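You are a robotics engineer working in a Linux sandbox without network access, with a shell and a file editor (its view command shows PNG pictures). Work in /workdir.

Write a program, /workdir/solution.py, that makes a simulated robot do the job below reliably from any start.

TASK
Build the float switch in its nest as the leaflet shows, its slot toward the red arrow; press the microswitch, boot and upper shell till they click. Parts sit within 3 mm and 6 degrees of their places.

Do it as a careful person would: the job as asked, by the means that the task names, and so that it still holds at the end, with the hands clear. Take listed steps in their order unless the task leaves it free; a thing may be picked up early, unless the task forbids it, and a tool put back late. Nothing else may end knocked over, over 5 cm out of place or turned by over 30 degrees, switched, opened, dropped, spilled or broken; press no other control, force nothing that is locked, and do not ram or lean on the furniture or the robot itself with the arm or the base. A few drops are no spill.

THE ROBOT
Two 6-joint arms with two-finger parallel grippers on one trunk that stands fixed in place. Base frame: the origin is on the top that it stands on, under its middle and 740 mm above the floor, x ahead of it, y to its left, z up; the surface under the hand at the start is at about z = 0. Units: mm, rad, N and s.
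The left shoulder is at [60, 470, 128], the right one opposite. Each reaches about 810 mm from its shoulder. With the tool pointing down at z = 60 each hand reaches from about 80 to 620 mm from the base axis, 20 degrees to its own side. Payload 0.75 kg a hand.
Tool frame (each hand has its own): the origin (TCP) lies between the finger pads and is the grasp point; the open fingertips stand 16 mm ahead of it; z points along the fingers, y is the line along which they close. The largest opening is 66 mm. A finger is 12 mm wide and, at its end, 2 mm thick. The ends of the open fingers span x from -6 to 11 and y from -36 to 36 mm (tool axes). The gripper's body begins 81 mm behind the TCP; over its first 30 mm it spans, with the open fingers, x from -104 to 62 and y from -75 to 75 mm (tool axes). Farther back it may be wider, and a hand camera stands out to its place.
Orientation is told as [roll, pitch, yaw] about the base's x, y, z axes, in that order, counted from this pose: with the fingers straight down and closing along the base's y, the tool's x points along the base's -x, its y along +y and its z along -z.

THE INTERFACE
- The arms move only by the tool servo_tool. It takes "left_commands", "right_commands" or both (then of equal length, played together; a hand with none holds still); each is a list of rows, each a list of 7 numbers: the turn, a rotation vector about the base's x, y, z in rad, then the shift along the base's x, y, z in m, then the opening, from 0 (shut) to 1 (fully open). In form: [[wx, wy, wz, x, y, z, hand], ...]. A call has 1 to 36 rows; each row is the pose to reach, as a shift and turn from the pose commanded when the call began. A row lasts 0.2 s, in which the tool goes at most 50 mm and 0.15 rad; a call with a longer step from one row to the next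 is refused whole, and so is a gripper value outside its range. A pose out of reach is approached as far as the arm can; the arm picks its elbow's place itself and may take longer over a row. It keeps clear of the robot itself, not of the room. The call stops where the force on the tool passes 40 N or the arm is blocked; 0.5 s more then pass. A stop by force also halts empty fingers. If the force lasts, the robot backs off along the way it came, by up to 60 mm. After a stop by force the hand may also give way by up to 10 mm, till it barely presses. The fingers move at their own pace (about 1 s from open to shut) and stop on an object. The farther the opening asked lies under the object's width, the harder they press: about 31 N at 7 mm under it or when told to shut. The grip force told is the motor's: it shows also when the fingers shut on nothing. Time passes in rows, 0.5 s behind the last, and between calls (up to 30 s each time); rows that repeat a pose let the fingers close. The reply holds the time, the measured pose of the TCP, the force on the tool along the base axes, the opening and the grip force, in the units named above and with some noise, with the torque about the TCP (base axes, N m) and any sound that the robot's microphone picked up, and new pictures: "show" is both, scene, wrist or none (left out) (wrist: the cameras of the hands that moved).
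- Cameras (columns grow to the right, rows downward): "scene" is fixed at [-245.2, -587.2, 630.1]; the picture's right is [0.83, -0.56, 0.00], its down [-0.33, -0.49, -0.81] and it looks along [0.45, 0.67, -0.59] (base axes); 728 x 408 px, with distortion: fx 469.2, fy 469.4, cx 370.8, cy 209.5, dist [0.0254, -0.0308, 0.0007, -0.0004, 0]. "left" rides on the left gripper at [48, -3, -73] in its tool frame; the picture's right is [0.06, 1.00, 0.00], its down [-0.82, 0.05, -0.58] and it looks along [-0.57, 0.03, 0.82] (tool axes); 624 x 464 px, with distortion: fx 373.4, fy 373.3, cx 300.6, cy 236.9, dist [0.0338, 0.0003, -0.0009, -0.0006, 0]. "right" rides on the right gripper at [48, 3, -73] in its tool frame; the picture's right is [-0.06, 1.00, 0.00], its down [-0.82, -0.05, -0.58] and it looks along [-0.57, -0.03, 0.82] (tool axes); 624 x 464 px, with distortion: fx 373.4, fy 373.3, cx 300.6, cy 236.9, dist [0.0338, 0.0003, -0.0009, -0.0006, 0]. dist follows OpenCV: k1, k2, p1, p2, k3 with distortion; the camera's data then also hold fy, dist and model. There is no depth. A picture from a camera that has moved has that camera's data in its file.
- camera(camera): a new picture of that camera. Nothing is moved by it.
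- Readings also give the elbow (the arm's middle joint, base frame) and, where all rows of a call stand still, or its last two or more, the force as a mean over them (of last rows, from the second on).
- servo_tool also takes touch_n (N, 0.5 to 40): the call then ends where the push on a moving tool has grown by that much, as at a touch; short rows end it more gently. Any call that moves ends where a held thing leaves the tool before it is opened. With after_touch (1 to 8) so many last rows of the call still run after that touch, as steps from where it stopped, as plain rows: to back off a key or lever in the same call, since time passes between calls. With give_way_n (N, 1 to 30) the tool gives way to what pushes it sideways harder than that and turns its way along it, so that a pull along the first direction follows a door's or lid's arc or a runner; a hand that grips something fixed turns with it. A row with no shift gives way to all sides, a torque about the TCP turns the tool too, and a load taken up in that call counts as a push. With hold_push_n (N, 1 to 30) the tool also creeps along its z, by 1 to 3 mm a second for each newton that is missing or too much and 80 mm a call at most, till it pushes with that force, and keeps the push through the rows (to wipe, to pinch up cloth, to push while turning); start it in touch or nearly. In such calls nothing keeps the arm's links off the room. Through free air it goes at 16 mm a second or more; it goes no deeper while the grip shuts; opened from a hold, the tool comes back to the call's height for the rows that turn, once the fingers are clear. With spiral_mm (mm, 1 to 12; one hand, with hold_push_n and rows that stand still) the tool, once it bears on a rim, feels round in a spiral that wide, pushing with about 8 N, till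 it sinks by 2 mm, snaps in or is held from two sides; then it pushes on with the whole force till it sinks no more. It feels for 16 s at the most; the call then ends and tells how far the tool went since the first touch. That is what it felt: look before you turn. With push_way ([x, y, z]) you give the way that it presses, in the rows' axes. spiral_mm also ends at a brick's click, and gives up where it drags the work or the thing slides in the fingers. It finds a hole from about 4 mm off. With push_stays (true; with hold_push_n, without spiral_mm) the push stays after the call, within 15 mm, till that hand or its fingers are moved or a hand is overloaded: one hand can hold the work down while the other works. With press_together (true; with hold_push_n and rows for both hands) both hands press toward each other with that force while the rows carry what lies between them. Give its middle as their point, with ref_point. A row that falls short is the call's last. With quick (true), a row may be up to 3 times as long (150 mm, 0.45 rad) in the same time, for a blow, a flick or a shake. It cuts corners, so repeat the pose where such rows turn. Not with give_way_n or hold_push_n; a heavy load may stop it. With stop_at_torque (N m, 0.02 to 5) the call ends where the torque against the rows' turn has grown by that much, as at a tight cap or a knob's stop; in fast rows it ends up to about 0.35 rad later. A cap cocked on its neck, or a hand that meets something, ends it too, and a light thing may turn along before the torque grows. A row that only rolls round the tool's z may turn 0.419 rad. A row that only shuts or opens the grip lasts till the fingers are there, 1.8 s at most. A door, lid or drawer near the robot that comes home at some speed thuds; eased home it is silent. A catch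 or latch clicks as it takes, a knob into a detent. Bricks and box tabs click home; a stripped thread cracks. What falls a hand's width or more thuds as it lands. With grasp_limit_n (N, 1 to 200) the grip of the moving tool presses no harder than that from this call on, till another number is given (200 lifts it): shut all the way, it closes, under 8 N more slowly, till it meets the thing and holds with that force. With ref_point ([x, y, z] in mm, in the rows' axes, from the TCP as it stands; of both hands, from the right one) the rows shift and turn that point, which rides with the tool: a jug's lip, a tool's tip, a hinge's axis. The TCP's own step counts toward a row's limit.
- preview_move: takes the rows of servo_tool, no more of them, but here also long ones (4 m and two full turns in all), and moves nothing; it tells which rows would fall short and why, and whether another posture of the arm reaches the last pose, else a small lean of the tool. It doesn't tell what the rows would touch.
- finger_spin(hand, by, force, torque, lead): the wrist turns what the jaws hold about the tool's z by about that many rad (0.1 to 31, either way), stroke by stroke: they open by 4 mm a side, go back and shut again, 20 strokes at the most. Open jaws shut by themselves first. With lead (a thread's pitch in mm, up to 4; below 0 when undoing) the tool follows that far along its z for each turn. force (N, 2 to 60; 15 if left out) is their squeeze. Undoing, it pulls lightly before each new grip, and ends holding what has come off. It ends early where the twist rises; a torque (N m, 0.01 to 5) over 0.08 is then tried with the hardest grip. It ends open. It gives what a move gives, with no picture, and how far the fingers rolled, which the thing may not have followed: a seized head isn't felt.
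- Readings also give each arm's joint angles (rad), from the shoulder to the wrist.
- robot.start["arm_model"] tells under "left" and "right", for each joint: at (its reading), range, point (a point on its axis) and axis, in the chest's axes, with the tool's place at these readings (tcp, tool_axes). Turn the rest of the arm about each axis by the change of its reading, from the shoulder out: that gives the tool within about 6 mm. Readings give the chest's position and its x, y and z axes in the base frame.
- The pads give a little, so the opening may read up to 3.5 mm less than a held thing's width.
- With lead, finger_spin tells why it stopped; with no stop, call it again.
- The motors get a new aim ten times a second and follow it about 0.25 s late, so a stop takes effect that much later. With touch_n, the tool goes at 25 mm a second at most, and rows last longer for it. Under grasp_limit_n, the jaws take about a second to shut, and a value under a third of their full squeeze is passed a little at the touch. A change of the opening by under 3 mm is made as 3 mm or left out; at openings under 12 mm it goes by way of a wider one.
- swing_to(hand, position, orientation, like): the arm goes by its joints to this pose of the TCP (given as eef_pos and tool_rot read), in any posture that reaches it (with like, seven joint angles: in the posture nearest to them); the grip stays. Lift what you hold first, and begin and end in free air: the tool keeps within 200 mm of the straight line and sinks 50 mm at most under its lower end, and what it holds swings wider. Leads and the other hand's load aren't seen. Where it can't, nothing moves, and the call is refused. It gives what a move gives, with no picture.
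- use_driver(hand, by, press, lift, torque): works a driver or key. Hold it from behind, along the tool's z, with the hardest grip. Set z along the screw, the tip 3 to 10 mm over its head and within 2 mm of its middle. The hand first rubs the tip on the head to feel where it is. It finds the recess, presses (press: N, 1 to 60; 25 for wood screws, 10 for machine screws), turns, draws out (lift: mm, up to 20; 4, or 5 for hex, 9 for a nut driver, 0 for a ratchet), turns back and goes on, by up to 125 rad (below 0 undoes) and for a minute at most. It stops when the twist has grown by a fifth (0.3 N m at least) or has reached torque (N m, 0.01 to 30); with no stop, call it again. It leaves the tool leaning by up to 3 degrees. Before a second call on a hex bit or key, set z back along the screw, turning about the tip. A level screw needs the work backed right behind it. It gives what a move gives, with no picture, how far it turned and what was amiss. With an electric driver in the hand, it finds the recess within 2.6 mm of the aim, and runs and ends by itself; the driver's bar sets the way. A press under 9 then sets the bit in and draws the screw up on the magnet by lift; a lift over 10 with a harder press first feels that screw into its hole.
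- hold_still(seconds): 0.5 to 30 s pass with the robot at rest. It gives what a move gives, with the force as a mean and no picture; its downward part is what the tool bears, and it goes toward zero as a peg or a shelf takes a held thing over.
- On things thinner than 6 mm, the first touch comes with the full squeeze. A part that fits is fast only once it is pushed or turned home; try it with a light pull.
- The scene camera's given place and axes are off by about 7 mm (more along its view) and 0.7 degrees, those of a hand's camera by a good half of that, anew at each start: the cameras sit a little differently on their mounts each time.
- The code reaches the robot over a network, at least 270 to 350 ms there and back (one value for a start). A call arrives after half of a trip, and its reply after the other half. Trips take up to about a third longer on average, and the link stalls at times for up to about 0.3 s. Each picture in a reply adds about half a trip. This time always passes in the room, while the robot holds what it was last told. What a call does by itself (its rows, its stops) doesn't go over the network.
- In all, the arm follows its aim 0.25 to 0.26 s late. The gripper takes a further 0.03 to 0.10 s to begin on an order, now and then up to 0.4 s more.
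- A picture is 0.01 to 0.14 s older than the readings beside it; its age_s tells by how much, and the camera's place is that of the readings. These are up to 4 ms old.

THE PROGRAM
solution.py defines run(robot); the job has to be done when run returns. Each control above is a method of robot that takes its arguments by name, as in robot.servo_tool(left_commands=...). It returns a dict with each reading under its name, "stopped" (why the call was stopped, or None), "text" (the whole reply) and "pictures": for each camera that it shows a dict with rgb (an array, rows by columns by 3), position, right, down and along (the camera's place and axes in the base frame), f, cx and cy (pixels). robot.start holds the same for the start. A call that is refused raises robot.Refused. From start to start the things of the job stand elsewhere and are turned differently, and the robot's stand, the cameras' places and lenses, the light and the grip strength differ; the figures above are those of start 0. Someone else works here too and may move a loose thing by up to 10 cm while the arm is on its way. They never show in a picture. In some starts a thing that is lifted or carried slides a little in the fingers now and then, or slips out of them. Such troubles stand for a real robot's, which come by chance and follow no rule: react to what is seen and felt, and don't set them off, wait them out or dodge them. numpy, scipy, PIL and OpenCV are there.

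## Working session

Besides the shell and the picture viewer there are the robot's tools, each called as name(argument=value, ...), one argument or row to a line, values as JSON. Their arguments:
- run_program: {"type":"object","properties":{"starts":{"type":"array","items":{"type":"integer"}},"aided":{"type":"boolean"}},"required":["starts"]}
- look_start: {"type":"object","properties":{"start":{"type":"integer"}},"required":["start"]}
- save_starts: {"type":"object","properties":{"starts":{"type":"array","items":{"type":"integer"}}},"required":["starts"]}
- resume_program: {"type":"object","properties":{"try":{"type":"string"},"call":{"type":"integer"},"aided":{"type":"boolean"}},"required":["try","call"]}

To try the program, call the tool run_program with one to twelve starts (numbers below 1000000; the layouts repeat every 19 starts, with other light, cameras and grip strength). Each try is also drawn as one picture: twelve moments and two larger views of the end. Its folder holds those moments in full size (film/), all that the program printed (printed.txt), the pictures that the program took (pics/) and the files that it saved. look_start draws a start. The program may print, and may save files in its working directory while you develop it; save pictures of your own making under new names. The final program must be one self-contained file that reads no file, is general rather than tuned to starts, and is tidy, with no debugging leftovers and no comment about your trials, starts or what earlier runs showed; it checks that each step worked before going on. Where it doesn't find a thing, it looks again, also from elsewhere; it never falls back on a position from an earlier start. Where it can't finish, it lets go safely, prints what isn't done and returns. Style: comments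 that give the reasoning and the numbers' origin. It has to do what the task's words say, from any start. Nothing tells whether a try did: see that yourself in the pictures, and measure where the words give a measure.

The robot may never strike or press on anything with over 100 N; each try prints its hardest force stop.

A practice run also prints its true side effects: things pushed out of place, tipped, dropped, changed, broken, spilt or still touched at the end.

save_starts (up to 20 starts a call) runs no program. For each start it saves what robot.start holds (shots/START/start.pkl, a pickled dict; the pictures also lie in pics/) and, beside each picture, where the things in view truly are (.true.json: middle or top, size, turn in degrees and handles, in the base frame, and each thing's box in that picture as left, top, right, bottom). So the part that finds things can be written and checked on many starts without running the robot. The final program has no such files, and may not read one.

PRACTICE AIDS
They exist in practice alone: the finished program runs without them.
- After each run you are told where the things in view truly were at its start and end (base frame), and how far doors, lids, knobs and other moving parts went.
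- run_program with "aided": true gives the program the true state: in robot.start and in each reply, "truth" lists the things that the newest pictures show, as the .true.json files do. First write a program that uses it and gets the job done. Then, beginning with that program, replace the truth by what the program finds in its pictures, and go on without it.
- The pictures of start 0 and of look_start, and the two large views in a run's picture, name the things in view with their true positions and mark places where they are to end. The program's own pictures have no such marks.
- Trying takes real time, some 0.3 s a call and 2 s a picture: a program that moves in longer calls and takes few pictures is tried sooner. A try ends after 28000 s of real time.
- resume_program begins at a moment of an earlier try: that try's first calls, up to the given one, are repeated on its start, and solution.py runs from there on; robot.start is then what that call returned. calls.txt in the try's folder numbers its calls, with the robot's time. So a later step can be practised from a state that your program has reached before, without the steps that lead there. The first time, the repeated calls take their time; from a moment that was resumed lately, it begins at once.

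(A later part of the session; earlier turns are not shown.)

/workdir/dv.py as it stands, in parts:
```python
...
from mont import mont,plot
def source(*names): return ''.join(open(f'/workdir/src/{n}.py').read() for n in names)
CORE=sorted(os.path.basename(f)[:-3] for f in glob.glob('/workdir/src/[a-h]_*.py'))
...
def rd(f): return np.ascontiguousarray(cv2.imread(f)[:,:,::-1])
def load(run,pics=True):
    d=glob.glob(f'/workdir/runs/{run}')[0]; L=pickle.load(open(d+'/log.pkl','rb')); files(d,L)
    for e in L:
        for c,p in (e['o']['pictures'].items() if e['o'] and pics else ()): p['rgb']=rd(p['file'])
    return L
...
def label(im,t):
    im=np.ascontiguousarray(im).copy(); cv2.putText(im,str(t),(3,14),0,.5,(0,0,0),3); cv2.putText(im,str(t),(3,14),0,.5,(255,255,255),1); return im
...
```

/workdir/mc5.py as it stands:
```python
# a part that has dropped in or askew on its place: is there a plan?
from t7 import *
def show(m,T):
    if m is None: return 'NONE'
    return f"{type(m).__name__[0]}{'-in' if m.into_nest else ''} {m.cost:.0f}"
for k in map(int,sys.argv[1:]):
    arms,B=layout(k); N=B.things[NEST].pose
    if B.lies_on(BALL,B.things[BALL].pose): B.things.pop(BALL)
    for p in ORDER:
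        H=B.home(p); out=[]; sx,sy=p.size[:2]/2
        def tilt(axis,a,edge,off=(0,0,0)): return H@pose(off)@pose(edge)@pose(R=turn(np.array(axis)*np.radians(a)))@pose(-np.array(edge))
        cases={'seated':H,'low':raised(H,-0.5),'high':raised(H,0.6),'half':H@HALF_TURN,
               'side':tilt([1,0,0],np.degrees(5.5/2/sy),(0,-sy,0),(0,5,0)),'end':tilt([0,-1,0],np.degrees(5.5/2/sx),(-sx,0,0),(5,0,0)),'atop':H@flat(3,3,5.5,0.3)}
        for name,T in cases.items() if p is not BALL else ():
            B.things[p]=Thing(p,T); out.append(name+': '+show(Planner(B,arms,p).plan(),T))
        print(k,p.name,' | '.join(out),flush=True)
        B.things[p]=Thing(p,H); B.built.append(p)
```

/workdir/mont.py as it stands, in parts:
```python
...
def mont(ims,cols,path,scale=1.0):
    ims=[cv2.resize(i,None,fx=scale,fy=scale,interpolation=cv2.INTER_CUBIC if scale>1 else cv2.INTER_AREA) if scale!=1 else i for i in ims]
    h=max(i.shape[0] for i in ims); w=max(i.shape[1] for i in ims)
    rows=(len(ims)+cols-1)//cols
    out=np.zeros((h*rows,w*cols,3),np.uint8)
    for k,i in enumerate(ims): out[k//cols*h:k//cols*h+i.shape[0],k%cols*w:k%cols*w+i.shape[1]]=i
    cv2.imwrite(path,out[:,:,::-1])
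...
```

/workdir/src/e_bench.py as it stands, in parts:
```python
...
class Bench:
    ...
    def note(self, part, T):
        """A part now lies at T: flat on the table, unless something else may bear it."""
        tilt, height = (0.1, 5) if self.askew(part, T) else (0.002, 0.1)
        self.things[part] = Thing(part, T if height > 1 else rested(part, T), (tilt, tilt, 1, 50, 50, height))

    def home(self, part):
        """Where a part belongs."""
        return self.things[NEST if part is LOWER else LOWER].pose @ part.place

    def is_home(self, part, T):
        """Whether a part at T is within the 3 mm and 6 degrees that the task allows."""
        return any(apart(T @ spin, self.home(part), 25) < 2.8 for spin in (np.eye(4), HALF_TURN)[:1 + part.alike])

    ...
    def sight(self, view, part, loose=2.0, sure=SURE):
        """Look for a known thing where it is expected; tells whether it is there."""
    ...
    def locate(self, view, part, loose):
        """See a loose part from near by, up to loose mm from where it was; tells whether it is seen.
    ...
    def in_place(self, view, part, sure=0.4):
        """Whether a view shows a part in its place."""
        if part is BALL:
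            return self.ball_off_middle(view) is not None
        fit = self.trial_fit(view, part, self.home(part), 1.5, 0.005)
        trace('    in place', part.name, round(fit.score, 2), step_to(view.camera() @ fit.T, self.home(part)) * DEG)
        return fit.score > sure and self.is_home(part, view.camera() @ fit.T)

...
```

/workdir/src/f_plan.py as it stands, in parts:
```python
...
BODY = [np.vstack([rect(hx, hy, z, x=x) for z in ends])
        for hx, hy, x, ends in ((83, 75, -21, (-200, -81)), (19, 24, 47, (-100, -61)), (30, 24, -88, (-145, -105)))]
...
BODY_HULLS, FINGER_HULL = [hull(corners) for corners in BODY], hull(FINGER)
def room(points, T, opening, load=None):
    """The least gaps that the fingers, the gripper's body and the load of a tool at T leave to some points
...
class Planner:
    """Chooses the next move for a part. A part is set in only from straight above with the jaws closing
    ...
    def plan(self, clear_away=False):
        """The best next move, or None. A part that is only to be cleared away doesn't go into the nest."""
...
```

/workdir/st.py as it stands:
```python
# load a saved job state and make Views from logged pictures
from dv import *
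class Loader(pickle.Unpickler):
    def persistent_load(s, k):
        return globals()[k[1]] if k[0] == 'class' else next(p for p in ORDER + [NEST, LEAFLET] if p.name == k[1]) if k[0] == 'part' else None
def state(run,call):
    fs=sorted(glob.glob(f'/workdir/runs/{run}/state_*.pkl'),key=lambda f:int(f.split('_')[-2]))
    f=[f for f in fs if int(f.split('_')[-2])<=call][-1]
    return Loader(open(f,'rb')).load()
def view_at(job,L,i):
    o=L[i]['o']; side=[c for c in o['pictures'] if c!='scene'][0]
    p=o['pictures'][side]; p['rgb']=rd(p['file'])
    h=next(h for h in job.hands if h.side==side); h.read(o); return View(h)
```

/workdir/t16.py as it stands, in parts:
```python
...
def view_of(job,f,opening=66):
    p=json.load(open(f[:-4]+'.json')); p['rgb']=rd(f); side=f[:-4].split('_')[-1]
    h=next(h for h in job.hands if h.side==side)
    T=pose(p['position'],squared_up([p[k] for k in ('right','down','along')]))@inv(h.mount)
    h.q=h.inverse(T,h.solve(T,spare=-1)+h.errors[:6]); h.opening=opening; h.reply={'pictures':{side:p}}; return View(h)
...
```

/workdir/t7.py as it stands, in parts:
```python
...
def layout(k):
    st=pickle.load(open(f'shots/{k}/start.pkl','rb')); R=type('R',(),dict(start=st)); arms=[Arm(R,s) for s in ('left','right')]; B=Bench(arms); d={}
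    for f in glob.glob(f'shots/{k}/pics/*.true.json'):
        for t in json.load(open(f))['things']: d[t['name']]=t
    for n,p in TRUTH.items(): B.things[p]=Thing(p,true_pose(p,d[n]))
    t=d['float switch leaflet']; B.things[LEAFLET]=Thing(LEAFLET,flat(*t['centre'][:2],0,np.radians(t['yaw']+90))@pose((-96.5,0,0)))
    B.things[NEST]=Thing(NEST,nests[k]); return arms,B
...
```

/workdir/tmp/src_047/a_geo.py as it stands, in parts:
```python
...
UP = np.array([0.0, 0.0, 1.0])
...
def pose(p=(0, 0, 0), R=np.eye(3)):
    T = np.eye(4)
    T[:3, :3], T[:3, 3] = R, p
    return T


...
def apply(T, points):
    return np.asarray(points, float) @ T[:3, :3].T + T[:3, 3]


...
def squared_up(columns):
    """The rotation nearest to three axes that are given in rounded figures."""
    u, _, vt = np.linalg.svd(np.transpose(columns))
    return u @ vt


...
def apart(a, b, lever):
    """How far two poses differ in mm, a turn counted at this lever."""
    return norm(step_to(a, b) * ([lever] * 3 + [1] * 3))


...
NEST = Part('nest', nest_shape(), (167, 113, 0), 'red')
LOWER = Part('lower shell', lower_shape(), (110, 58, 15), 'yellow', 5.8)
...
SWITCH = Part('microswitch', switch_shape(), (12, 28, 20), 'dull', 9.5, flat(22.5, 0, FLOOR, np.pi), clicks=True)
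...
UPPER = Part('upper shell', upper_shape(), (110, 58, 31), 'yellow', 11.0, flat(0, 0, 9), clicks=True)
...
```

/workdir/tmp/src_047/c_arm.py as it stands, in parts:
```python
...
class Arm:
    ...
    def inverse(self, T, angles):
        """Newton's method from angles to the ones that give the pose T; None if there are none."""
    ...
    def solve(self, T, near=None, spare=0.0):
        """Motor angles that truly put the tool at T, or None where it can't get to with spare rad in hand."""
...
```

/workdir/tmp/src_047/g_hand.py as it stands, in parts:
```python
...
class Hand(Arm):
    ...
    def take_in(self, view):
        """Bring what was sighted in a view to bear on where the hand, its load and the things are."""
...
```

```bash
cd /workdir && (python t7.py 0 2 4 6 8 10 12 14 16 18 > tmp/t7a.txt 2>&1 & python t7.py 1 3 5 7 9 11 13 15 17 > tmp/t7b.txt 2>&1; wait); cat tmp/t7a.txt tmp/t7b.txt | sort -n
```

```text
0 [244.  30.] 7s lowe: l0/8/2.3 | weig: l21/14/8.3>(210,180|21) l0/14/0.0 | cage: l0/14/0.0 | ball: l0/14/0.0 | micr: r30/14/19.1>(297,-110|30) r40/14/10.3>(300,-120|50) r0/14/0.0 | boot: r29/14/10.0>(210,-120|29) r0/14/0.0 | uppe: r0/8/1.6
1 [292.  74.] 11s lowe: l0/8/3.1 | weig: l11/14/8.5>(390,30|11) l0/14/1.5 | cage: r12/14/7.7>(390,30|12) l0/14/0.0 | ball: l0/14/0.0 | micr: r0/14/16.0>(293,-142|0) r40/14/12.9>(300,-150|50) r0/14/2.6 | boot: r0/14/0.1 | uppe: r0/8/6.8
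2 [292.  12.] 1s lowe: l0/8/2.1 | weig: l0/14/0.0 | cage: r0/14/1.5 | ball: l0/14/0.0 | micr: r40/14/10.4>(210,-150|50) r0/14/0.0 | boot: r0/14/1.6 | uppe: r21/8/12.1>(150,-120|21) r0/8/3.3
3 [296.  78.] 3s lowe: l0/8/0.0 | weig: l0/14/0.0 | cage: r0/14/8.3>(300,-60|0) l0/14/3.5 | ball: l0/14/0.0 | micr: r40/14/13.9>(270,-90|50) r0/14/3.7 | boot: l0/14/1.9 | uppe: r21/8/12.9>(180,-90|21) r0/8/6.8
4 [244.  80.] 16s lowe: l0/8/3.7 | weig: l11/14/10.9>(210,-60|11) l0/14/2.4 | cage: r35/14/12.5>(210,-60|35) l0/14/2.5 | ball: l21/14/9.8>(150,150|21) l0/14/2.2 | micr: l0/14/18.1>(237,200|0) l40/14/13.1>(240,210|50) l0/14/0.0 | boot: r0/14/0.0 | uppe: r22/8/9.9>(210,-120|22) r0/8/3.8
5 [290. -18.] 13s lowe: l0/8/0.0 | weig: l0/14/1.2 | cage: l0/14/0.0 | ball: l0/14/1.0 | micr: r0/14/15.7>(339,-148|0) r40/14/11.5>(330,-150|50) r0/14/0.0 | boot: r11/14/8.7>(180,-60|11) r0/14/1.9 | uppe: r0/8/0.0
6 [246.  66.] 24s lowe: l0/8/0.0 | weig: l0/14/0.0 | cage: l0/14/0.0 | ball: l35/14/9.3>(150,180|35) l0/14/1.0 | micr: r21/14/22.9>(230,-86|21) r40/7/13.2>(240,-90|50) r0/14/0.0 | boot: r0/14/0.0 | uppe: r0/8/2.3
7 [298. -84.] 9s lowe: l0/8/11.4 | weig: l21/14/7.0>(240,60|21) r0/14/0.5 | cage: r0/14/7.0>(420,-120|0) r0/14/0.3 | ball: l11/14/8.4>(210,60|11) r0/14/2.3 | micr: r0/14/16.0>(294,-231|0) r40/14/11.0>(270,-240|50) r0/14/0.0 | boot: r0/14/0.0 | uppe: r21/8/10.4>(150,-150|21) r0/8/2.8
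8 [242. -84.] 25s lowe: l40/8/15.4>(180,210|40) l0/8/4.4 | weig: l0/14/0.2 | cage: l0/14/5.0 | ball: l40/14/10.9>(210,60|40) r0/14/2.3 | micr: l0/14/18.1>(200,26|0) l47/14/16.9>(210,30|43) r0/14/3.6 | boot: r0/14/0.0 | uppe: r0/8/6.0
9 [292.  20.] 2s lowe: l21/8/12.8>(150,120|21) l0/8/4.2 | weig: l0/14/0.0 | cage: l0/14/0.0 | ball: l0/14/0.0 | micr: l40/14/11.5>(330,180|50) l0/14/0.0 | boot: l44/14/14.8>(180,90|44) l0/14/0.9 | uppe: r0/8/0.0
10 [292.  20.] 23s lowe: l0/8/0.5 | weig: l0/14/0.0 | cage: l0/14/0.0 | ball: l0/14/0.1 | micr: r0/14/17.6>(296,-200|0) r50/10/13.0>(270,-150|40) r0/14/0.0 | boot: r0/14/0.0 | uppe: r0/8/0.0
11 [ 242. -126.] 13s ball: r0/14/7.4 | lowe: r0/8/0.9 | weig: r0/14/2.3 | cage: l0/14/6.9>(210,60|0) r0/14/2.3 | ball: r0/14/0.0 | micr: r11/14/18.9>(359,-99|11) l40/14/10.9>(360,-90|50) r0/14/0.1 | boot: r0/14/0.1 | uppe: r39/40/6.1>(150,-300|39) r0/8/1.4
12 [292.  74.] 13s lowe: l0/8/0.3 | weig: l0/14/0.0 | cage: l11/14/8.2>(420,30|11) l0/14/1.3 | ball: l0/14/0.0 | micr: l0/14/17.9>(260,212|0) l40/14/10.6>(270,210|50) l0/14/0.0 | boot: r0/14/1.6 | uppe: r0/8/5.6
13 [300. -84.] 13s ball: l0/14/8.0 | lowe: r0/8/4.3 | weig: l0/14/3.1 | cage: l35/14/11.6>(240,60|35) r0/14/1.3 | ball: r0/14/0.9 | micr: r0/14/16.8>(327,-200|0) r40/14/11.4>(330,-210|50) r0/14/0.0 | boot: r0/14/0.6 | uppe: r21/8/10.9>(150,-150|21) r0/8/3.0
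14 [294. -86.] 1s lowe: l0/8/8.7 | weig: r0/14/2.6 | cage: r0/14/2.5 | ball: r0/14/0.0 | micr: r40/14/10.5>(270,-240|50) r0/14/0.0 | boot: r0/14/2.7 | uppe: r29/8/11.1>(150,-150|29) r0/8/2.9
15 [298.  26.] 14s ball: l0/14/7.7 | lowe: l0/8/1.5 | weig: l0/14/0.0 | cage: l0/14/2.4 | ball: l0/14/0.0 | micr: l0/14/16.6>(339,181|0) l40/14/10.2>(330,180|50) l0/14/0.0 | boot: r0/14/0.0 | uppe: r0/8/0.0
16 [294.  26.] 11s ball: l0/14/5.6 | lowe: l0/8/0.0 | weig: l0/14/0.0 | cage: l0/14/1.9 | ball: l0/14/0.0 | micr: r0/14/17.0>(321,-145|0) r40/14/10.4>(330,-150|50) r0/14/0.0 | boot: r0/14/0.0 | uppe: r0/8/0.0
17 [246.  28.] 11s lowe: l0/8/0.0 | weig: l35/14/8.7>(180,180|35) l0/14/0.0 | cage: r0/14/0.0 | ball: l29/14/8.2>(150,180|29) l0/14/1.0 | micr: l0/14/15.7>(359,110|0) l40/14/11.2>(360,120|50) l0/14/0.0 | boot: r0/14/0.2 | uppe: r0/8/5.4
18 [294. -36.] 13s lowe: l0/8/0.5 | weig: l0/14/1.6 | cage: r0/14/1.9 | ball: l0/14/0.0 | micr: l12/14/17.2>(339,120|12) l40/14/14.3>(330,120|50) l0/14/4.0 | boot: r0/14/0.0 | uppe: r0/8/2.6
```

```bash
cd /workdir && sed -i "s#open(f'/workdir/src/{n}.py')#open(os.environ.get('SRC','/workdir/src')+f'/{n}.py')#" dv.py && (SRC=tmp/src_047 python t7.py 0 2 4 6 8 10 12 14 16 18 > tmp/t7c.txt 2>&1 & SRC=tmp/src_047 python t7.py 1 3 5 7 9 11 13 15 17 > tmp/t7d.txt 2>&1; wait); diff <(cat tmp/t7c.txt tmp/t7d.txt | sort -n | sed -E 's/\] [0-9]+s/]/' | tr '|' '\n' | grep -v '^[0-9]*)' ) <(cat tmp/t7a.txt tmp/t7b.txt | sort -n| sed -E 's/\] [0-9]+s/]/' | tr '|' '\n'| grep -v '^[0-9]*)')
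```

```text
121c121
<  micr: r40/14/13.5>(300,-150
---
>  micr: r0/14/17.0>(321,-145
```

```bash
cd /workdir && cat > t17.py <<'EOF'
from st import *
def show(run,call,part):
    job=state(run,call); B=job.bench; P=Planner(B,job.hands,part); T=B.things[part].pose
    m=P.plan()
    if m is None: print(run,'NONE'); return
    tool=T@m.grip
    print(run,type(m).__name__,m.arm.side,'lean %.0f'%np.degrees(np.arccos(min(1,-tool[2,2]))),'x up %.2f'%tool[2,0],'cost %.1f'%m.cost,m.goal[:3,3].round(),np.round(room(P.points,tool,m.opening),1))
show('042_start87',192,UPPER)
show('048_start101',133,SWITCH)
EOF
SRC=tmp/src_047 python t17.py; python t17.py; python mc5.py 4 11
```

```text
042_start87 Drag right lean 39 x up 0.63 cost 6.5 [ 150. -300.    0.] [27.8 39.4 99. ]
048_start101 Move right lean 40 x up 0.64 cost 13.8 [240. -90.   0.] [ 2.9  4.4 99. ]
042_start87 Drag right lean 39 x up 0.63 cost 6.5 [ 150. -300.    0.] [27.8 28.9 99. ]
048_start101 Move right lean 40 x up 0.64 cost 13.8 [240. -90.   0.] [ 2.9  4.4 99. ]
4 lower shell seated: M-in 3 | low: M-in 4 | high: M-in 2 | half: M-in 5 | side: M-in 2 | end: M-in 0 | atop: M-in 0
4 weight seated: M-in 0 | low: M-in 1 | high: M-in 0 | half: M-in 0 | side: M-in 2 | end: M-in 0 | atop: M-in 0
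4 cage seated: M-in 2 | low: M-in 2 | high: M-in 2 | half: M-in 2 | side: M-in 1 | end: M-in 1 | atop: M-in 0
4 ball 
4 microswitch seated: M-in 2 | low: M-in 2 | high: M-in 2 | half: M-in 4 | side: M-in 2 | end: M 11 | atop: NONE
4 boot seated: M-in 1 | low: M-in 1 | high: M-in 0 | half: M-in 4 | side: M 12 | end: M-in 0 | atop: M-in 0
4 upper shell seated: M-in 0 | low: M-in 0 | high: M-in 0 | half: M-in 2 | side: M-in 0 | end: M-in 0 | atop: M-in 0
11 lower shell seated: M-in 3 | low: M-in 4 | high: M-in 2 | half: M-in 5 | side: M-in 2 | end: M-in 0 | atop: M-in 0
11 weight seated: M-in 0 | low: M-in 1 | high: M-in 0 | half: M-in 0 | side: M-in 2 | end: M-in 0 | atop: M-in 0
11 cage seated: M-in 2 | low: M-in 2 | high: M-in 2 | half: M-in 2 | side: M-in 1 | end: M-in 1 | atop: M-in 0
11 ball 
11 microswitch seated: M-in 2 | low: M-in 2 | high: M-in 2 | half: M-in 4 | side: M-in 2 | end: M 10 | atop: NONE
11 boot seated: M-in 1 | low: M-in 1 | high: M-in 0 | half: M-in 2 | side: M-in 1 | end: M-in 0 | atop: M-in 0
11 upper shell seated: M-in 0 | low: M-in 0 | high: M-in 0 | half: M-in 2 | side: M-in 0 | end: M-in 0 | atop: M-in 0
```

```bash
cd /workdir && ls runs/048_start101 | head -40; cat body2.py; grep -n -E "MOVE|TROUBLE|grip " runs/048_start101/trace.txt | head -60
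```

```text
calls.txt
film
film.png
log.pkl
pics
printed.txt
solution.py
state_107_372.3.pkl
state_119_411.0.pkl
state_133_473.5.pkl
state_147_524.8.pkl
state_164_569.9.pkl
state_180_611.5.pkl
state_193_654.5.pkl
state_38_132.5.pkl
state_53_209.4.pkl
state_63_239.8.pkl
state_78_286.2.pkl
state_94_334.4.pkl
trace.txt
from dv import *
D=pickle.load(open('runs/049_start101/body.pkl','rb')); ims=[]
SH=np.array([27,24])/2.4
sc=7
for d in D:
    if d['yaw'] not in (90,135,-90): continue
    p=d['scene']; pic=Picture(p); C=pose(p['position'],squared_up([p[k] for k in ('right','down','along')]))
    T=inv(C)@d['tool']; pr=lambda x:pic.project(apply(T,np.array(x,float)))+SH
    c=pr([-85,0,-115]); off=(c-[45,45]).astype(int)
    im=cv2.resize(pic.rgb[off[1]:off[1]+90,off[0]:off[0]+90],None,fx=sc,fy=sc,interpolation=cv2.INTER_CUBIC); im=(255*(im/255)**0.5).astype(np.uint8)
    P=lambda x:tuple(((pr(x)-off+0.5)*sc).astype(int).tolist())
    for x in (-60,-80,-104,-120):
        cv2.line(im,P([x,0,-80]),P([x,0,-160]),(255,0,0) if x==-104 else (0,0,255),1,cv2.LINE_AA); cv2.putText(im,str(x),P([x,0,-80]),0,.45,(255,0,0),1)
    for z in (-81,-100,-120,-140,-160):
        cv2.line(im,P([-60,0,z]),P([-120,0,z]),(0,0,255),1,cv2.LINE_AA); cv2.putText(im,str(z),P([-128,0,z]),0,.45,(0,0,255),1)
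    print(d['yaw'],'view dir in tool',(inv(T)[:3,3]-[-85,0,-115])/norm(inv(T)[:3,3]-[-85,0,-115])*100)
    cv2.putText(im,str(d['yaw']),(5,25),0,.9,(255,0,0),2); ims.append(im)
mont(ims,3,'tmp/body.png')
32:  38 MOVE lower shell left into nest tilt 0 cost 0.0 at [344.9 209.   -0.1]
39:  42    grip [ 0.1 -0.1  0.   0.8 -0.2 -0.3]
59:  53 MOVE weight left into nest tilt 0 cost 0.0 at [301.5 334.1   0. ]
67:  57    grip [-0.1 -0.1 -0.2 -0.3  0.1 -0.4]
70:  60 TROUBLE the left arm stopped short: stopped in row 9 (left hand): the held thing left the tool; the commanded pose is now the measured one
73:  63 MOVE weight left into nest tilt 0 cost 0.1 at [300.9 281.7   0. ]
80:  67    grip [-0.2  0.  -0.4 -1.  -0.4  0.9]
101:  78 MOVE cage left into nest tilt 0 cost 1.3 at [360.2  38.1   0.1]
108:  83    grip [ 0.1 -0.1  0.1  0.   0.6 -0.3]
129:  94 MOVE ball left [150.  210.   -0.1] tilt 35 cost 8.5 at [ 62.1 125.3   0. ]
136:  98    grip [-0.   0.   0.2  0.1 -0.5  0. ]
143: 107 MOVE ball left into nest tilt 0 cost 0.0 at [151.8 210.8   0. ]
150: 112    grip [ 0.1 -0.  -0.   0.7  0.3 -0.8]
168: 119 MOVE microswitch right [237.8 -80.2   6.1] tilt 35 cost 21.7 at [101.5 -26.6   6.1]
175: 125    grip [ 0.1 -0.2  0.1  0.8 -0.4 -0.3]
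181: 133 MOVE microswitch right [240. -90.   0.] tilt 40 cost 13.8 at [237.6 -79.8   6.1]
188: 138    grip [-0.1  0.3 -0.3  0.7 -0.8 -1.2]
194: 147 MOVE microswitch right into nest tilt 0 cost 0.9 at [238.7 -89.9   0. ]
201: 151    grip [ 0.1 -0.1  0.2 -0.3 -0.1  0.1]
224: 164 MOVE boot right into nest tilt 0 cost 0.4 at [372.1 -19.2  -0.1]
231: 168    grip [ 0.1 -0.2  0.  -0.3 -0.4  1.3]
256: 182 MOVE upper shell right into nest tilt 0 cost 3.4 at [ 262.9 -176.     0.1]
263: 187    grip [ 0.1 -0.1  0.1 -0.2  0.2  0.3]
266: 190 TROUBLE the right arm stopped short: stopped in row 6 (right hand): the held thing left the tool; the commanded pose is now the measured one
272: 195 MOVE upper shell right into nest tilt 0 cost 4.2 at [ 272.5 -154.5   -0. ]
279: 200    grip [-0.  -0.1  0.2  0.3 -0.1 -0. ]
317: 213 TROUBLE the right arm stopped short: stopped in row 3 (right hand): the force on the tool passed its limit at 40 N (the readings are from after the stop); the commanded pose is now the measured one
```

```bash
cd /workdir && cat > t18.py <<'EOF'
from st import *
job=state('048_start101',133); B=job.bench; P=Planner(B,job.hands,SWITCH); T=B.things[SWITCH].pose
m=P.plan(); tool=T@m.grip
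print(T.round(2)); print(tool.round(2))
for part,th in B.things.items():
    pts=apply(inv(tool)@th.pose,part.skin)
    print(part.name,th.pose[:3,3].round(),[round((pts@h[:,:3].T+h[:,3]).max(1).min(),1) for h in BODY_HULLS],[pts[(pts@h[:,:3].T+h[:,3]).max(1).argmin()].round().tolist() for h in BODY_HULLS])
print([apply(tool,c)[:,2].min().round(1) for c in BODY])
EOF
python t18.py
```

```text
[[  0.    1.    0.2 237.6]
 [ -0.    0.2  -1.  -79.8]
 [ -1.    0.    0.    6.1]
 [  0.    0.    0.    1. ]]
[[  -0.2    1.    -0.1  242.7]
 [   0.8    0.2    0.6 -102.6]
 [   0.6    0.    -0.8   16.8]
 [   0.     0.     0.     1. ]]
leaflet [443.   0.   0.] [np.float64(103.6), np.float64(158.6), np.float64(154.6)] [[-142.0, 179.0, -97.0], [-125.0, 183.0, -83.0], [-142.0, 179.0, -97.0]]
nest [237.  73.   8.] [np.float64(138.6), np.float64(118.6), np.float64(162.6)] [[55.0, 70.0, 58.0], [55.0, 70.0, 58.0], [55.0, 70.0, 58.0]]
upper shell [ 263. -176.    0.] [np.float64(4.4), np.float64(56.3), np.float64(28.4)] [[-72.0, 50.0, -77.0], [-28.0, -43.0, -40.0], [-72.0, 50.0, -77.0]]
boot [372. -19.  -0.] [np.float64(104.2), np.float64(109.2), np.float64(128.2)] [[35.0, 147.0, 23.0], [40.0, 133.0, 28.0], [35.0, 147.0, 23.0]]
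lower shell [238.  73.   8.] [np.float64(152.6), np.float64(132.6), np.float64(176.6)] [[95.0, 44.0, 72.0], [95.0, 44.0, 72.0], [95.0, 44.0, 72.0]]
weight [238. 111.  12.] [np.float64(193.7), np.float64(173.7), np.float64(220.2)] [[164.0, 57.0, 113.0], [164.0, 57.0, 113.0], [162.0, 54.0, 115.0]]
cage [238.  80.  12.] [np.float64(168.6), np.float64(148.6), np.float64(192.6)] [[131.0, 44.0, 88.0], [131.0, 44.0, 88.0], [131.0, 44.0, 88.0]]
ball [238.  80.  15.] [np.float64(180.5), np.float64(160.5), np.float64(204.5)] [[142.0, 35.0, 99.0], [142.0, 35.0, 99.0], [142.0, 35.0, 99.0]]
microswitch [238. -80.   6.] [np.float64(86.1), np.float64(66.1), np.float64(110.1)] [[-6.0, -12.0, 5.0], [-6.0, -12.0, 5.0], [-6.0, -12.0, 5.0]]
[np.float64(12.0), np.float64(81.5), np.float64(21.4)]
```

```bash
cd /workdir && cat body.py | head -40; cat runs/047_start101/printed.txt; head -5 runs/047_start101/calls.txt | cut -c1-400; cat t16.py
```

```text
from dv import *
D=pickle.load(open('runs/049_start101/body.pkl','rb')); ims=[]
def boxes(im,pic,T,sc,off,shapes):
    for c,col in shapes:
        px=(pic.project(apply(T,c))-off)*sc; n=len(c)//2
        for k in range(n):
            for a,b in ((k,(k+1)%n),(n+k,n+(k+1)%n),(k,n+k)): cv2.line(im,tuple(px[a].astype(int).tolist()),tuple(px[b].astype(int).tolist()),col,1,cv2.LINE_AA)
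for d in D:
    p=d['scene']; pic=Picture(p); C=pose(p['position'],squared_up([p[k] for k in ('right','down','along')]))
    T=inv(C)@d['tool']; c=pic.project(apply(T,[0,0,-100])); off=np.clip((c-[130,150]).astype(int),0,[728-260,408-300])
    im=cv2.resize(pic.rgb[off[1]:off[1]+300,off[0]:off[0]+260],None,fx=2.4,fy=2.4,interpolation=cv2.INTER_CUBIC); im=(255*(im/255)**0.6).astype(np.uint8)
    boxes(im,pic,T,2.4,off,[(BODY[0],(255,0,0)),(BODY[1],(0,0,255))])
    for s in (1,-1): cv2.circle(im,tuple(((pic.project(apply(T,TIP+[0,33*s,0]))-off)*2.4).astype(int).tolist()),3,(255,255,0),-1)
    cv2.putText(im,str(d['yaw']),(5,25),0,.9,(255,0,0),2); ims.append(im)
mont(ims,3,'tmp/body.png')
Trying again: something keeps the fingers from the microswitch.
Trying again: something keeps the fingers from the microswitch.
Trying again: something keeps the fingers from the microswitch.
Trying again: something keeps the fingers from the microswitch.
Trying again: something keeps the fingers from the microswitch.
Trying again: something keeps the fingers from the microswitch.
Trying again: something keeps the fingers from the microswitch.
Trying again: the upper shell lies elsewhere than was thought.
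The float switch is built.
1 1.5 s swing_to
2 3.4 s swing_to
3 5.5 s servo_tool
4 7.7 s servo_tool
5 9.8 s servo_tool
from st import *
import json, dv
G=Planner.plan.__globals__; G['VERBOSE']=True
def view_of(job,f,opening=66):
    p=json.load(open(f[:-4]+'.json')); p['rgb']=rd(f); side=f[:-4].split('_')[-1]
    h=next(h for h in job.hands if h.side==side)
    T=pose(p['position'],squared_up([p[k] for k in ('right','down','along')]))@inv(h.mount)
    h.q=h.inverse(T,h.solve(T,spare=-1)+h.errors[:6]); h.opening=opening; h.reply={'pictures':{side:p}}; return View(h)
if __name__=='__main__':
  job=state('048_start99',38); B=job.bench
  for f in sorted(glob.glob('runs/047_start99/pics/*_left.png'))[-10:-6]:
    print(f); B.note(LOWER,B.home(LOWER)); v=view_of(job,f)
    print(B.in_view(v,NEST), B.sight(v,NEST,6,0.7)); print(B.in_place(v,LOWER,0.68)); print(B.locate(v,LOWER,9)); v.arm.take_in(v)
    print('after',step_to(B.things[LOWER].pose,B.home(LOWER))*DEG); print(B.in_place(v,LOWER,0.68))
```

```bash
cd /workdir && cat > t19.py <<'EOF'
from t16 import *
job=state('048_start99',38); B=job.bench
for f in sorted(glob.glob('runs/047_start99/pics/*_left.png'))[-10:-6]:
    B.note(LOWER,B.home(LOWER)); v=view_of(job,f)
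    B.sight(v,NEST,6,0.7); a=B.in_place(v,LOWER,0.68); b=B.locate(v,LOWER,9); v.arm.take_in(v)
    print(f,a,b,B.is_home(LOWER,B.things[LOWER].pose),round(apart(B.things[LOWER].pose,B.home(LOWER),25),2))
# 101: body room at the poses of the final run's right-hand pictures
job=state('048_start101',133); B=job.bench; h=job.hands[1]; pts=apply(B.things[UPPER].pose,UPPER.skin)
for f in sorted(glob.glob('runs/047_start101/pics/*_right.png')):
    p=json.load(open(f[:-4]+'.json')); T=pose(p['position'],squared_up([p[k] for k in ('right','down','along')]))@inv(h.mount)
    q=h.inverse(T,h.solve(T,spare=-1)+h.errors[:6]); T=h.tool(q)
    if T[2,2]>-0.8 and T[2,3]<40:
        T=T@pose(UP*7); L=apply(inv(T),pts)
        print(f[-14:],T[:3,3].round(),'lean',round(np.degrees(np.arccos(-T[2,2]))),[round(float((L@k[:,:3].T+k[:,3]).max(1).min()),1) for k in BODY_HULLS])
EOF
python t19.py 2>&1 | grep -v '^ *\(sight\|locate\|in place\|instead\)' | tail -40
```

```text
runs/047_start99/pics/072_left.png False True True 0.26
runs/047_start99/pics/074_left.png False True True 0.3
runs/047_start99/pics/075_left.png False True True 0.29
runs/047_start99/pics/077_left.png False True True 0.29
/161_right.png [ 245. -113.   28.] lean 40 [21.1, 55.6, 45.1]
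/162_right.png [ 246. -102.   20.] lean 40 [7.0, 58.2, 31.0]
/172_right.png [ 246. -113.   27.] lean 40 [19.0, 54.7, 43.0]
/173_right.png [ 245. -103.   20.] lean 40 [7.5, 57.6, 31.5]
/183_right.png [ 245. -113.   28.] lean 40 [20.1, 55.0, 44.1]
/184_right.png [ 245. -102.   20.] lean 40 [7.1, 58.3, 31.1]
/195_right.png [ 245. -114.   27.] lean 40 [19.8, 54.7, 43.8]
/196_right.png [ 246. -104.   20.] lean 40 [8.2, 57.0, 32.2]
/206_right.png [ 244. -114.   26.] lean 40 [19.9, 53.7, 43.9]
/207_right.png [ 245. -103.   19.] lean 40 [7.7, 57.3, 31.7]
/217_right.png [ 247. -112.   28.] lean 40 [19.8, 55.8, 43.8]
/218_right.png [ 245. -103.   20.] lean 40 [7.7, 57.2, 31.7]
/228_right.png [ 245. -113.   27.] lean 40 [19.5, 55.4, 43.5]
/229_right.png [ 244. -104.   19.] lean 40 [7.0, 56.4, 31.0]
/238_right.png [ 246. -112.   28.] lean 40 [19.4, 56.1, 43.4]
/240_right.png [ 242. -103.   16.] lean 40 [4.4, 55.6, 28.4]
```

```bash
cd /workdir && python - <<'EOF'
from t7 import *
arms,B=layout(6)
print(B.things[UPPER].pose.round(2))
from st import *
for c in (38,119,133,147,180,193):
    job=state('048_start101',c); print(c,job.bench.things[UPPER].pose[:3].round(2).tolist())
EOF
ls runs/047_start101 runs/047_start101/film; grep -n "found upper" runs/048_start101/trace.txt; sed -n 165,200p runs/048_start101/trace.txt
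```

```text
[[  -1.     0.2    0.   265. ]
 [  -0.2   -1.     0.  -179. ]
 [   0.     0.     1.     0. ]
 [   0.     0.     0.     1. ]]
38 [[-0.98, 0.18, 0.0, 263.26], [-0.18, -0.98, 0.0, -176.05], [0.0, 0.0, 1.0, 0.05]]
119 [[-0.98, 0.18, 0.0, 262.87], [-0.18, -0.98, 0.0, -175.93], [0.0, 0.0, 1.0, 0.05]]
133 [[-0.98, 0.18, 0.0, 262.85], [-0.18, -0.98, 0.0, -175.95], [0.0, 0.0, 1.0, 0.05]]
147 [[-0.98, 0.18, 0.0, 262.83], [-0.18, -0.98, 0.0, -175.97], [0.0, 0.0, 1.0, 0.05]]
180 [[-0.98, 0.18, 0.0, 262.92], [-0.18, -0.98, 0.0, -176.03], [0.0, 0.0, 1.0, 0.07]]
193 [[-0.97, 0.24, 0.0, 272.45], [-0.24, -0.97, 0.0, -154.52], [0.0, -0.0, 1.0, -0.0]]
runs/047_start101:
calls.txt
film
film.png
pics
printed.txt
solution.py

runs/047_start101/film:
00_0s.png
01_25s.png
02_52s.png
03_104s.png
04_169s.png
05_211s.png
06_268s.png
07_336s.png
08_440s.png
09_611s.png
10_755s.png
11_903s.png
26:  38   found upper shell 0.77 0.99 [ 261.8 -176.8    0. ] [0. 0. 1.] [] [('lower shell', (0.21))]
 119     sight nest 0.97 0.2 [ 0.1  0.1  0.   0.1 -0.7  0.1]
 119     sight lower shell 0.73 0.48 [-0.   0.   0.   0.1 -0.4  0.2]
 119     ball in cage 0.05 0.89 -0.2 1.0
 119 MOVE microswitch right [237.8 -80.2   6.1] tilt 35 cost 21.7 at [101.5 -26.6   6.1]
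 122     locate microswitch 0.83 1.0 [-0.5 -0.4 -0.4  1.3  0.2 -0.3]
 122    off [ -0.1   0.1  -0.1 -28.9   9.4 -39.1]
 123     locate microswitch 0.82 1.0 [-0.4 -0.1  0.1 -0.7 -0.  -0.7]
 123    off [ -0.2  -0.1  -0.1 -11.    3.8 -19. ]
 124     locate microswitch 0.83 1.0 [-0.3 -0.1  0.1 -0.2  0.2 -0.4]
 124    off [-0.1 -0.1 -0.1 -3.8  1.6 -6. ]
 125    grip [ 0.1 -0.2  0.1  0.8 -0.4 -0.3]
 126    closed 18.9 20.0 32.5
 127     load 0.82 0.43 [-0.1  0.1 -0.  -0.2 -0.   0.4] [-0.   0.  -0.  -0.1  0.1  0.1] 
 128     load 0.76 0.43 [-0.  -1.1 -0.  -0.5 -0.   1.1] [ 0.  -0.7 -0.  -0.1  0.1  0.4] 
 130    down 2 [0.  0.2 0.1 0.1 0.1 0. ] [-4.7 -5.2  1.1]
 133     locate microswitch 0.83 1.0 [-0.  -0.7 -0.1  0.1  0.3  0.4]
 133 MOVE microswitch right [240. -90.   0.] tilt 40 cost 13.8 at [237.6 -79.8   6.1]
 135     locate microswitch 0.89 1.0 [ 0.4  0.2  0.1  0.9  0.  -0.5]
 135    off [ -0.2   0.   -0.   -7.1  30.5 -38.4]
 136     locate microswitch 0.91 1.0 [ 0.3  0.1 -0.   0.2  0.4 -0.4]
 136    off [  0.5  -0.3   0.2  -1.9  14.9 -15.9]
 137     locate microswitch 0.92 1.0 [ 0.6 -0.   0.   0.2  0.7  0.3]
 137    off [-0.   0.  -0.2 -1.   5.7 -5.7]
 138    grip [-0.1  0.3 -0.3  0.7 -0.8 -1.2]
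 139    closed 26.9 28.0 32.9
 140     load 0.94 0.75 [-0.1  0.   0.3 -1.6  0.   0.1] [-0.   0.1  0.1 -1.4  0.  -0.2] 
 142     load 0.82 0.76 [-0.1 -0.6  0.2 -1.6  0.   0. ] [-0.  -0.3  0.1 -1.3  0.1 -0.5] 
 144    down 2 [ 0.   0.   0.  -0.  -0.2 -0.2] [ 5.2  6.4 -0.1]
 147     locate microswitch 0.84 1.0 [-0.  -0.3  0.1 -0.8  0.4  0.4]
 147 MOVE microswitch right into nest tilt 0 cost 0.9 at [238.7 -89.9   0. ]
 148     locate microswitch 0.77 1.0 [-0.1  0.2 -0.4 -0.4 -0.7 -0.8]
 148    off [ -0.1  -0.2  -0.4  -0.3  -1.4 -50.7]
 149     locate microswitch 0.78 1.0 [ 0.2 -0.  -0.1  0.2  0.2 -0.8]
 149    off [ -0.1   0.   -0.2   0.8   0.2 -23.3]
 150     locate microswitch 0.8 1.0 [-0.1  0.1  0.  -0.   0.1 -0.8]
 150    off [ 0.2  0.1  0.3  0.3  0.1 -5.8]
```

View /workdir/runs/047_start101/film.png

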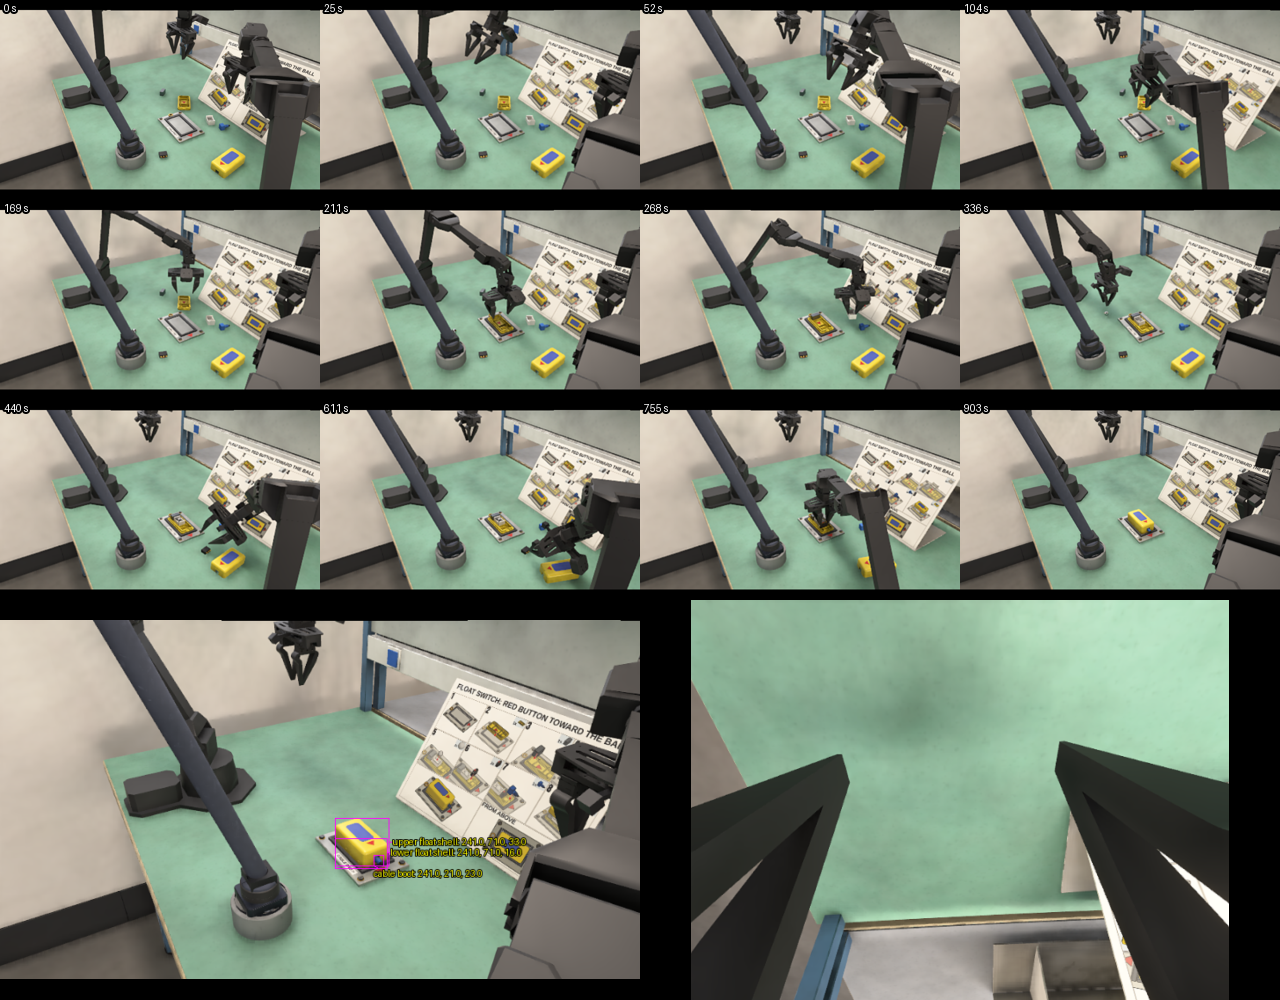

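```bash
cd /workdir && python - <<'EOF'
from dv import *
ims=[]
for f in ('07_336s','08_440s','09_611s','10_755s'):
    im=rd(f'runs/047_start101/film/{f}.png'); print(im.shape)
    ims.append(label(cv2.resize(im[150:408,380:728],None,fx=2,fy=2,interpolation=cv2.INTER_CUBIC),f))
mont(ims,2,'tmp/a.png')
fs=[f for f in sorted(glob.glob('runs/047_start101/pics/*_right.png')) if 145<=int(f.split('/')[-1][:3])<=245]
print([f[-13:-10] for f in fs])
mont([label(cv2.resize(rd(f)[:330],None,fx=.36,fy=.36,interpolation=cv2.INTER_AREA),f[-13:-10]) for f in fs],7,'tmp/b.png')
EOF
sed -n 150,175p runs/047_start101/calls.txt
```

```text
(400, 640, 3)
(400, 640, 3)
(400, 640, 3)
(400, 640, 3)
['145', '146', '147', '150', '152', '157', '160', '161', '162', '170', '171', '172', '173', '181', '182', '183', '184', '192', '193', '195', '196', '203', '204', '206', '207', '214', '215', '217', '218', '225', '226', '228', '229', '236', '237', '238', '240', '245']
150 524.1 s servo_tool
151 527.6 s servo_tool
152 530.9 s servo_tool
153 532.2 s servo_tool
154 535.5 s servo_tool
155 540.3 s servo_tool
156 546.0 s servo_tool
157 549.0 s servo_tool
158 551.4 s servo_tool
159 553.7 s servo_tool
160 557.2 s servo_tool
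161 560.5 s servo_tool
162 563.7 s servo_tool
163 565.0 s servo_tool
164 568.1 s servo_tool
165 573.0 s servo_tool
166 578.7 s servo_tool
167 581.7 s servo_tool
168 584.0 s servo_tool
169 586.2 s servo_tool
170 589.5 s servo_tool
171 592.8 s servo_tool
172 596.0 s servo_tool
173 597.3 s servo_tool
174 600.6 s servo_tool
175 605.5 s servo_tool
```

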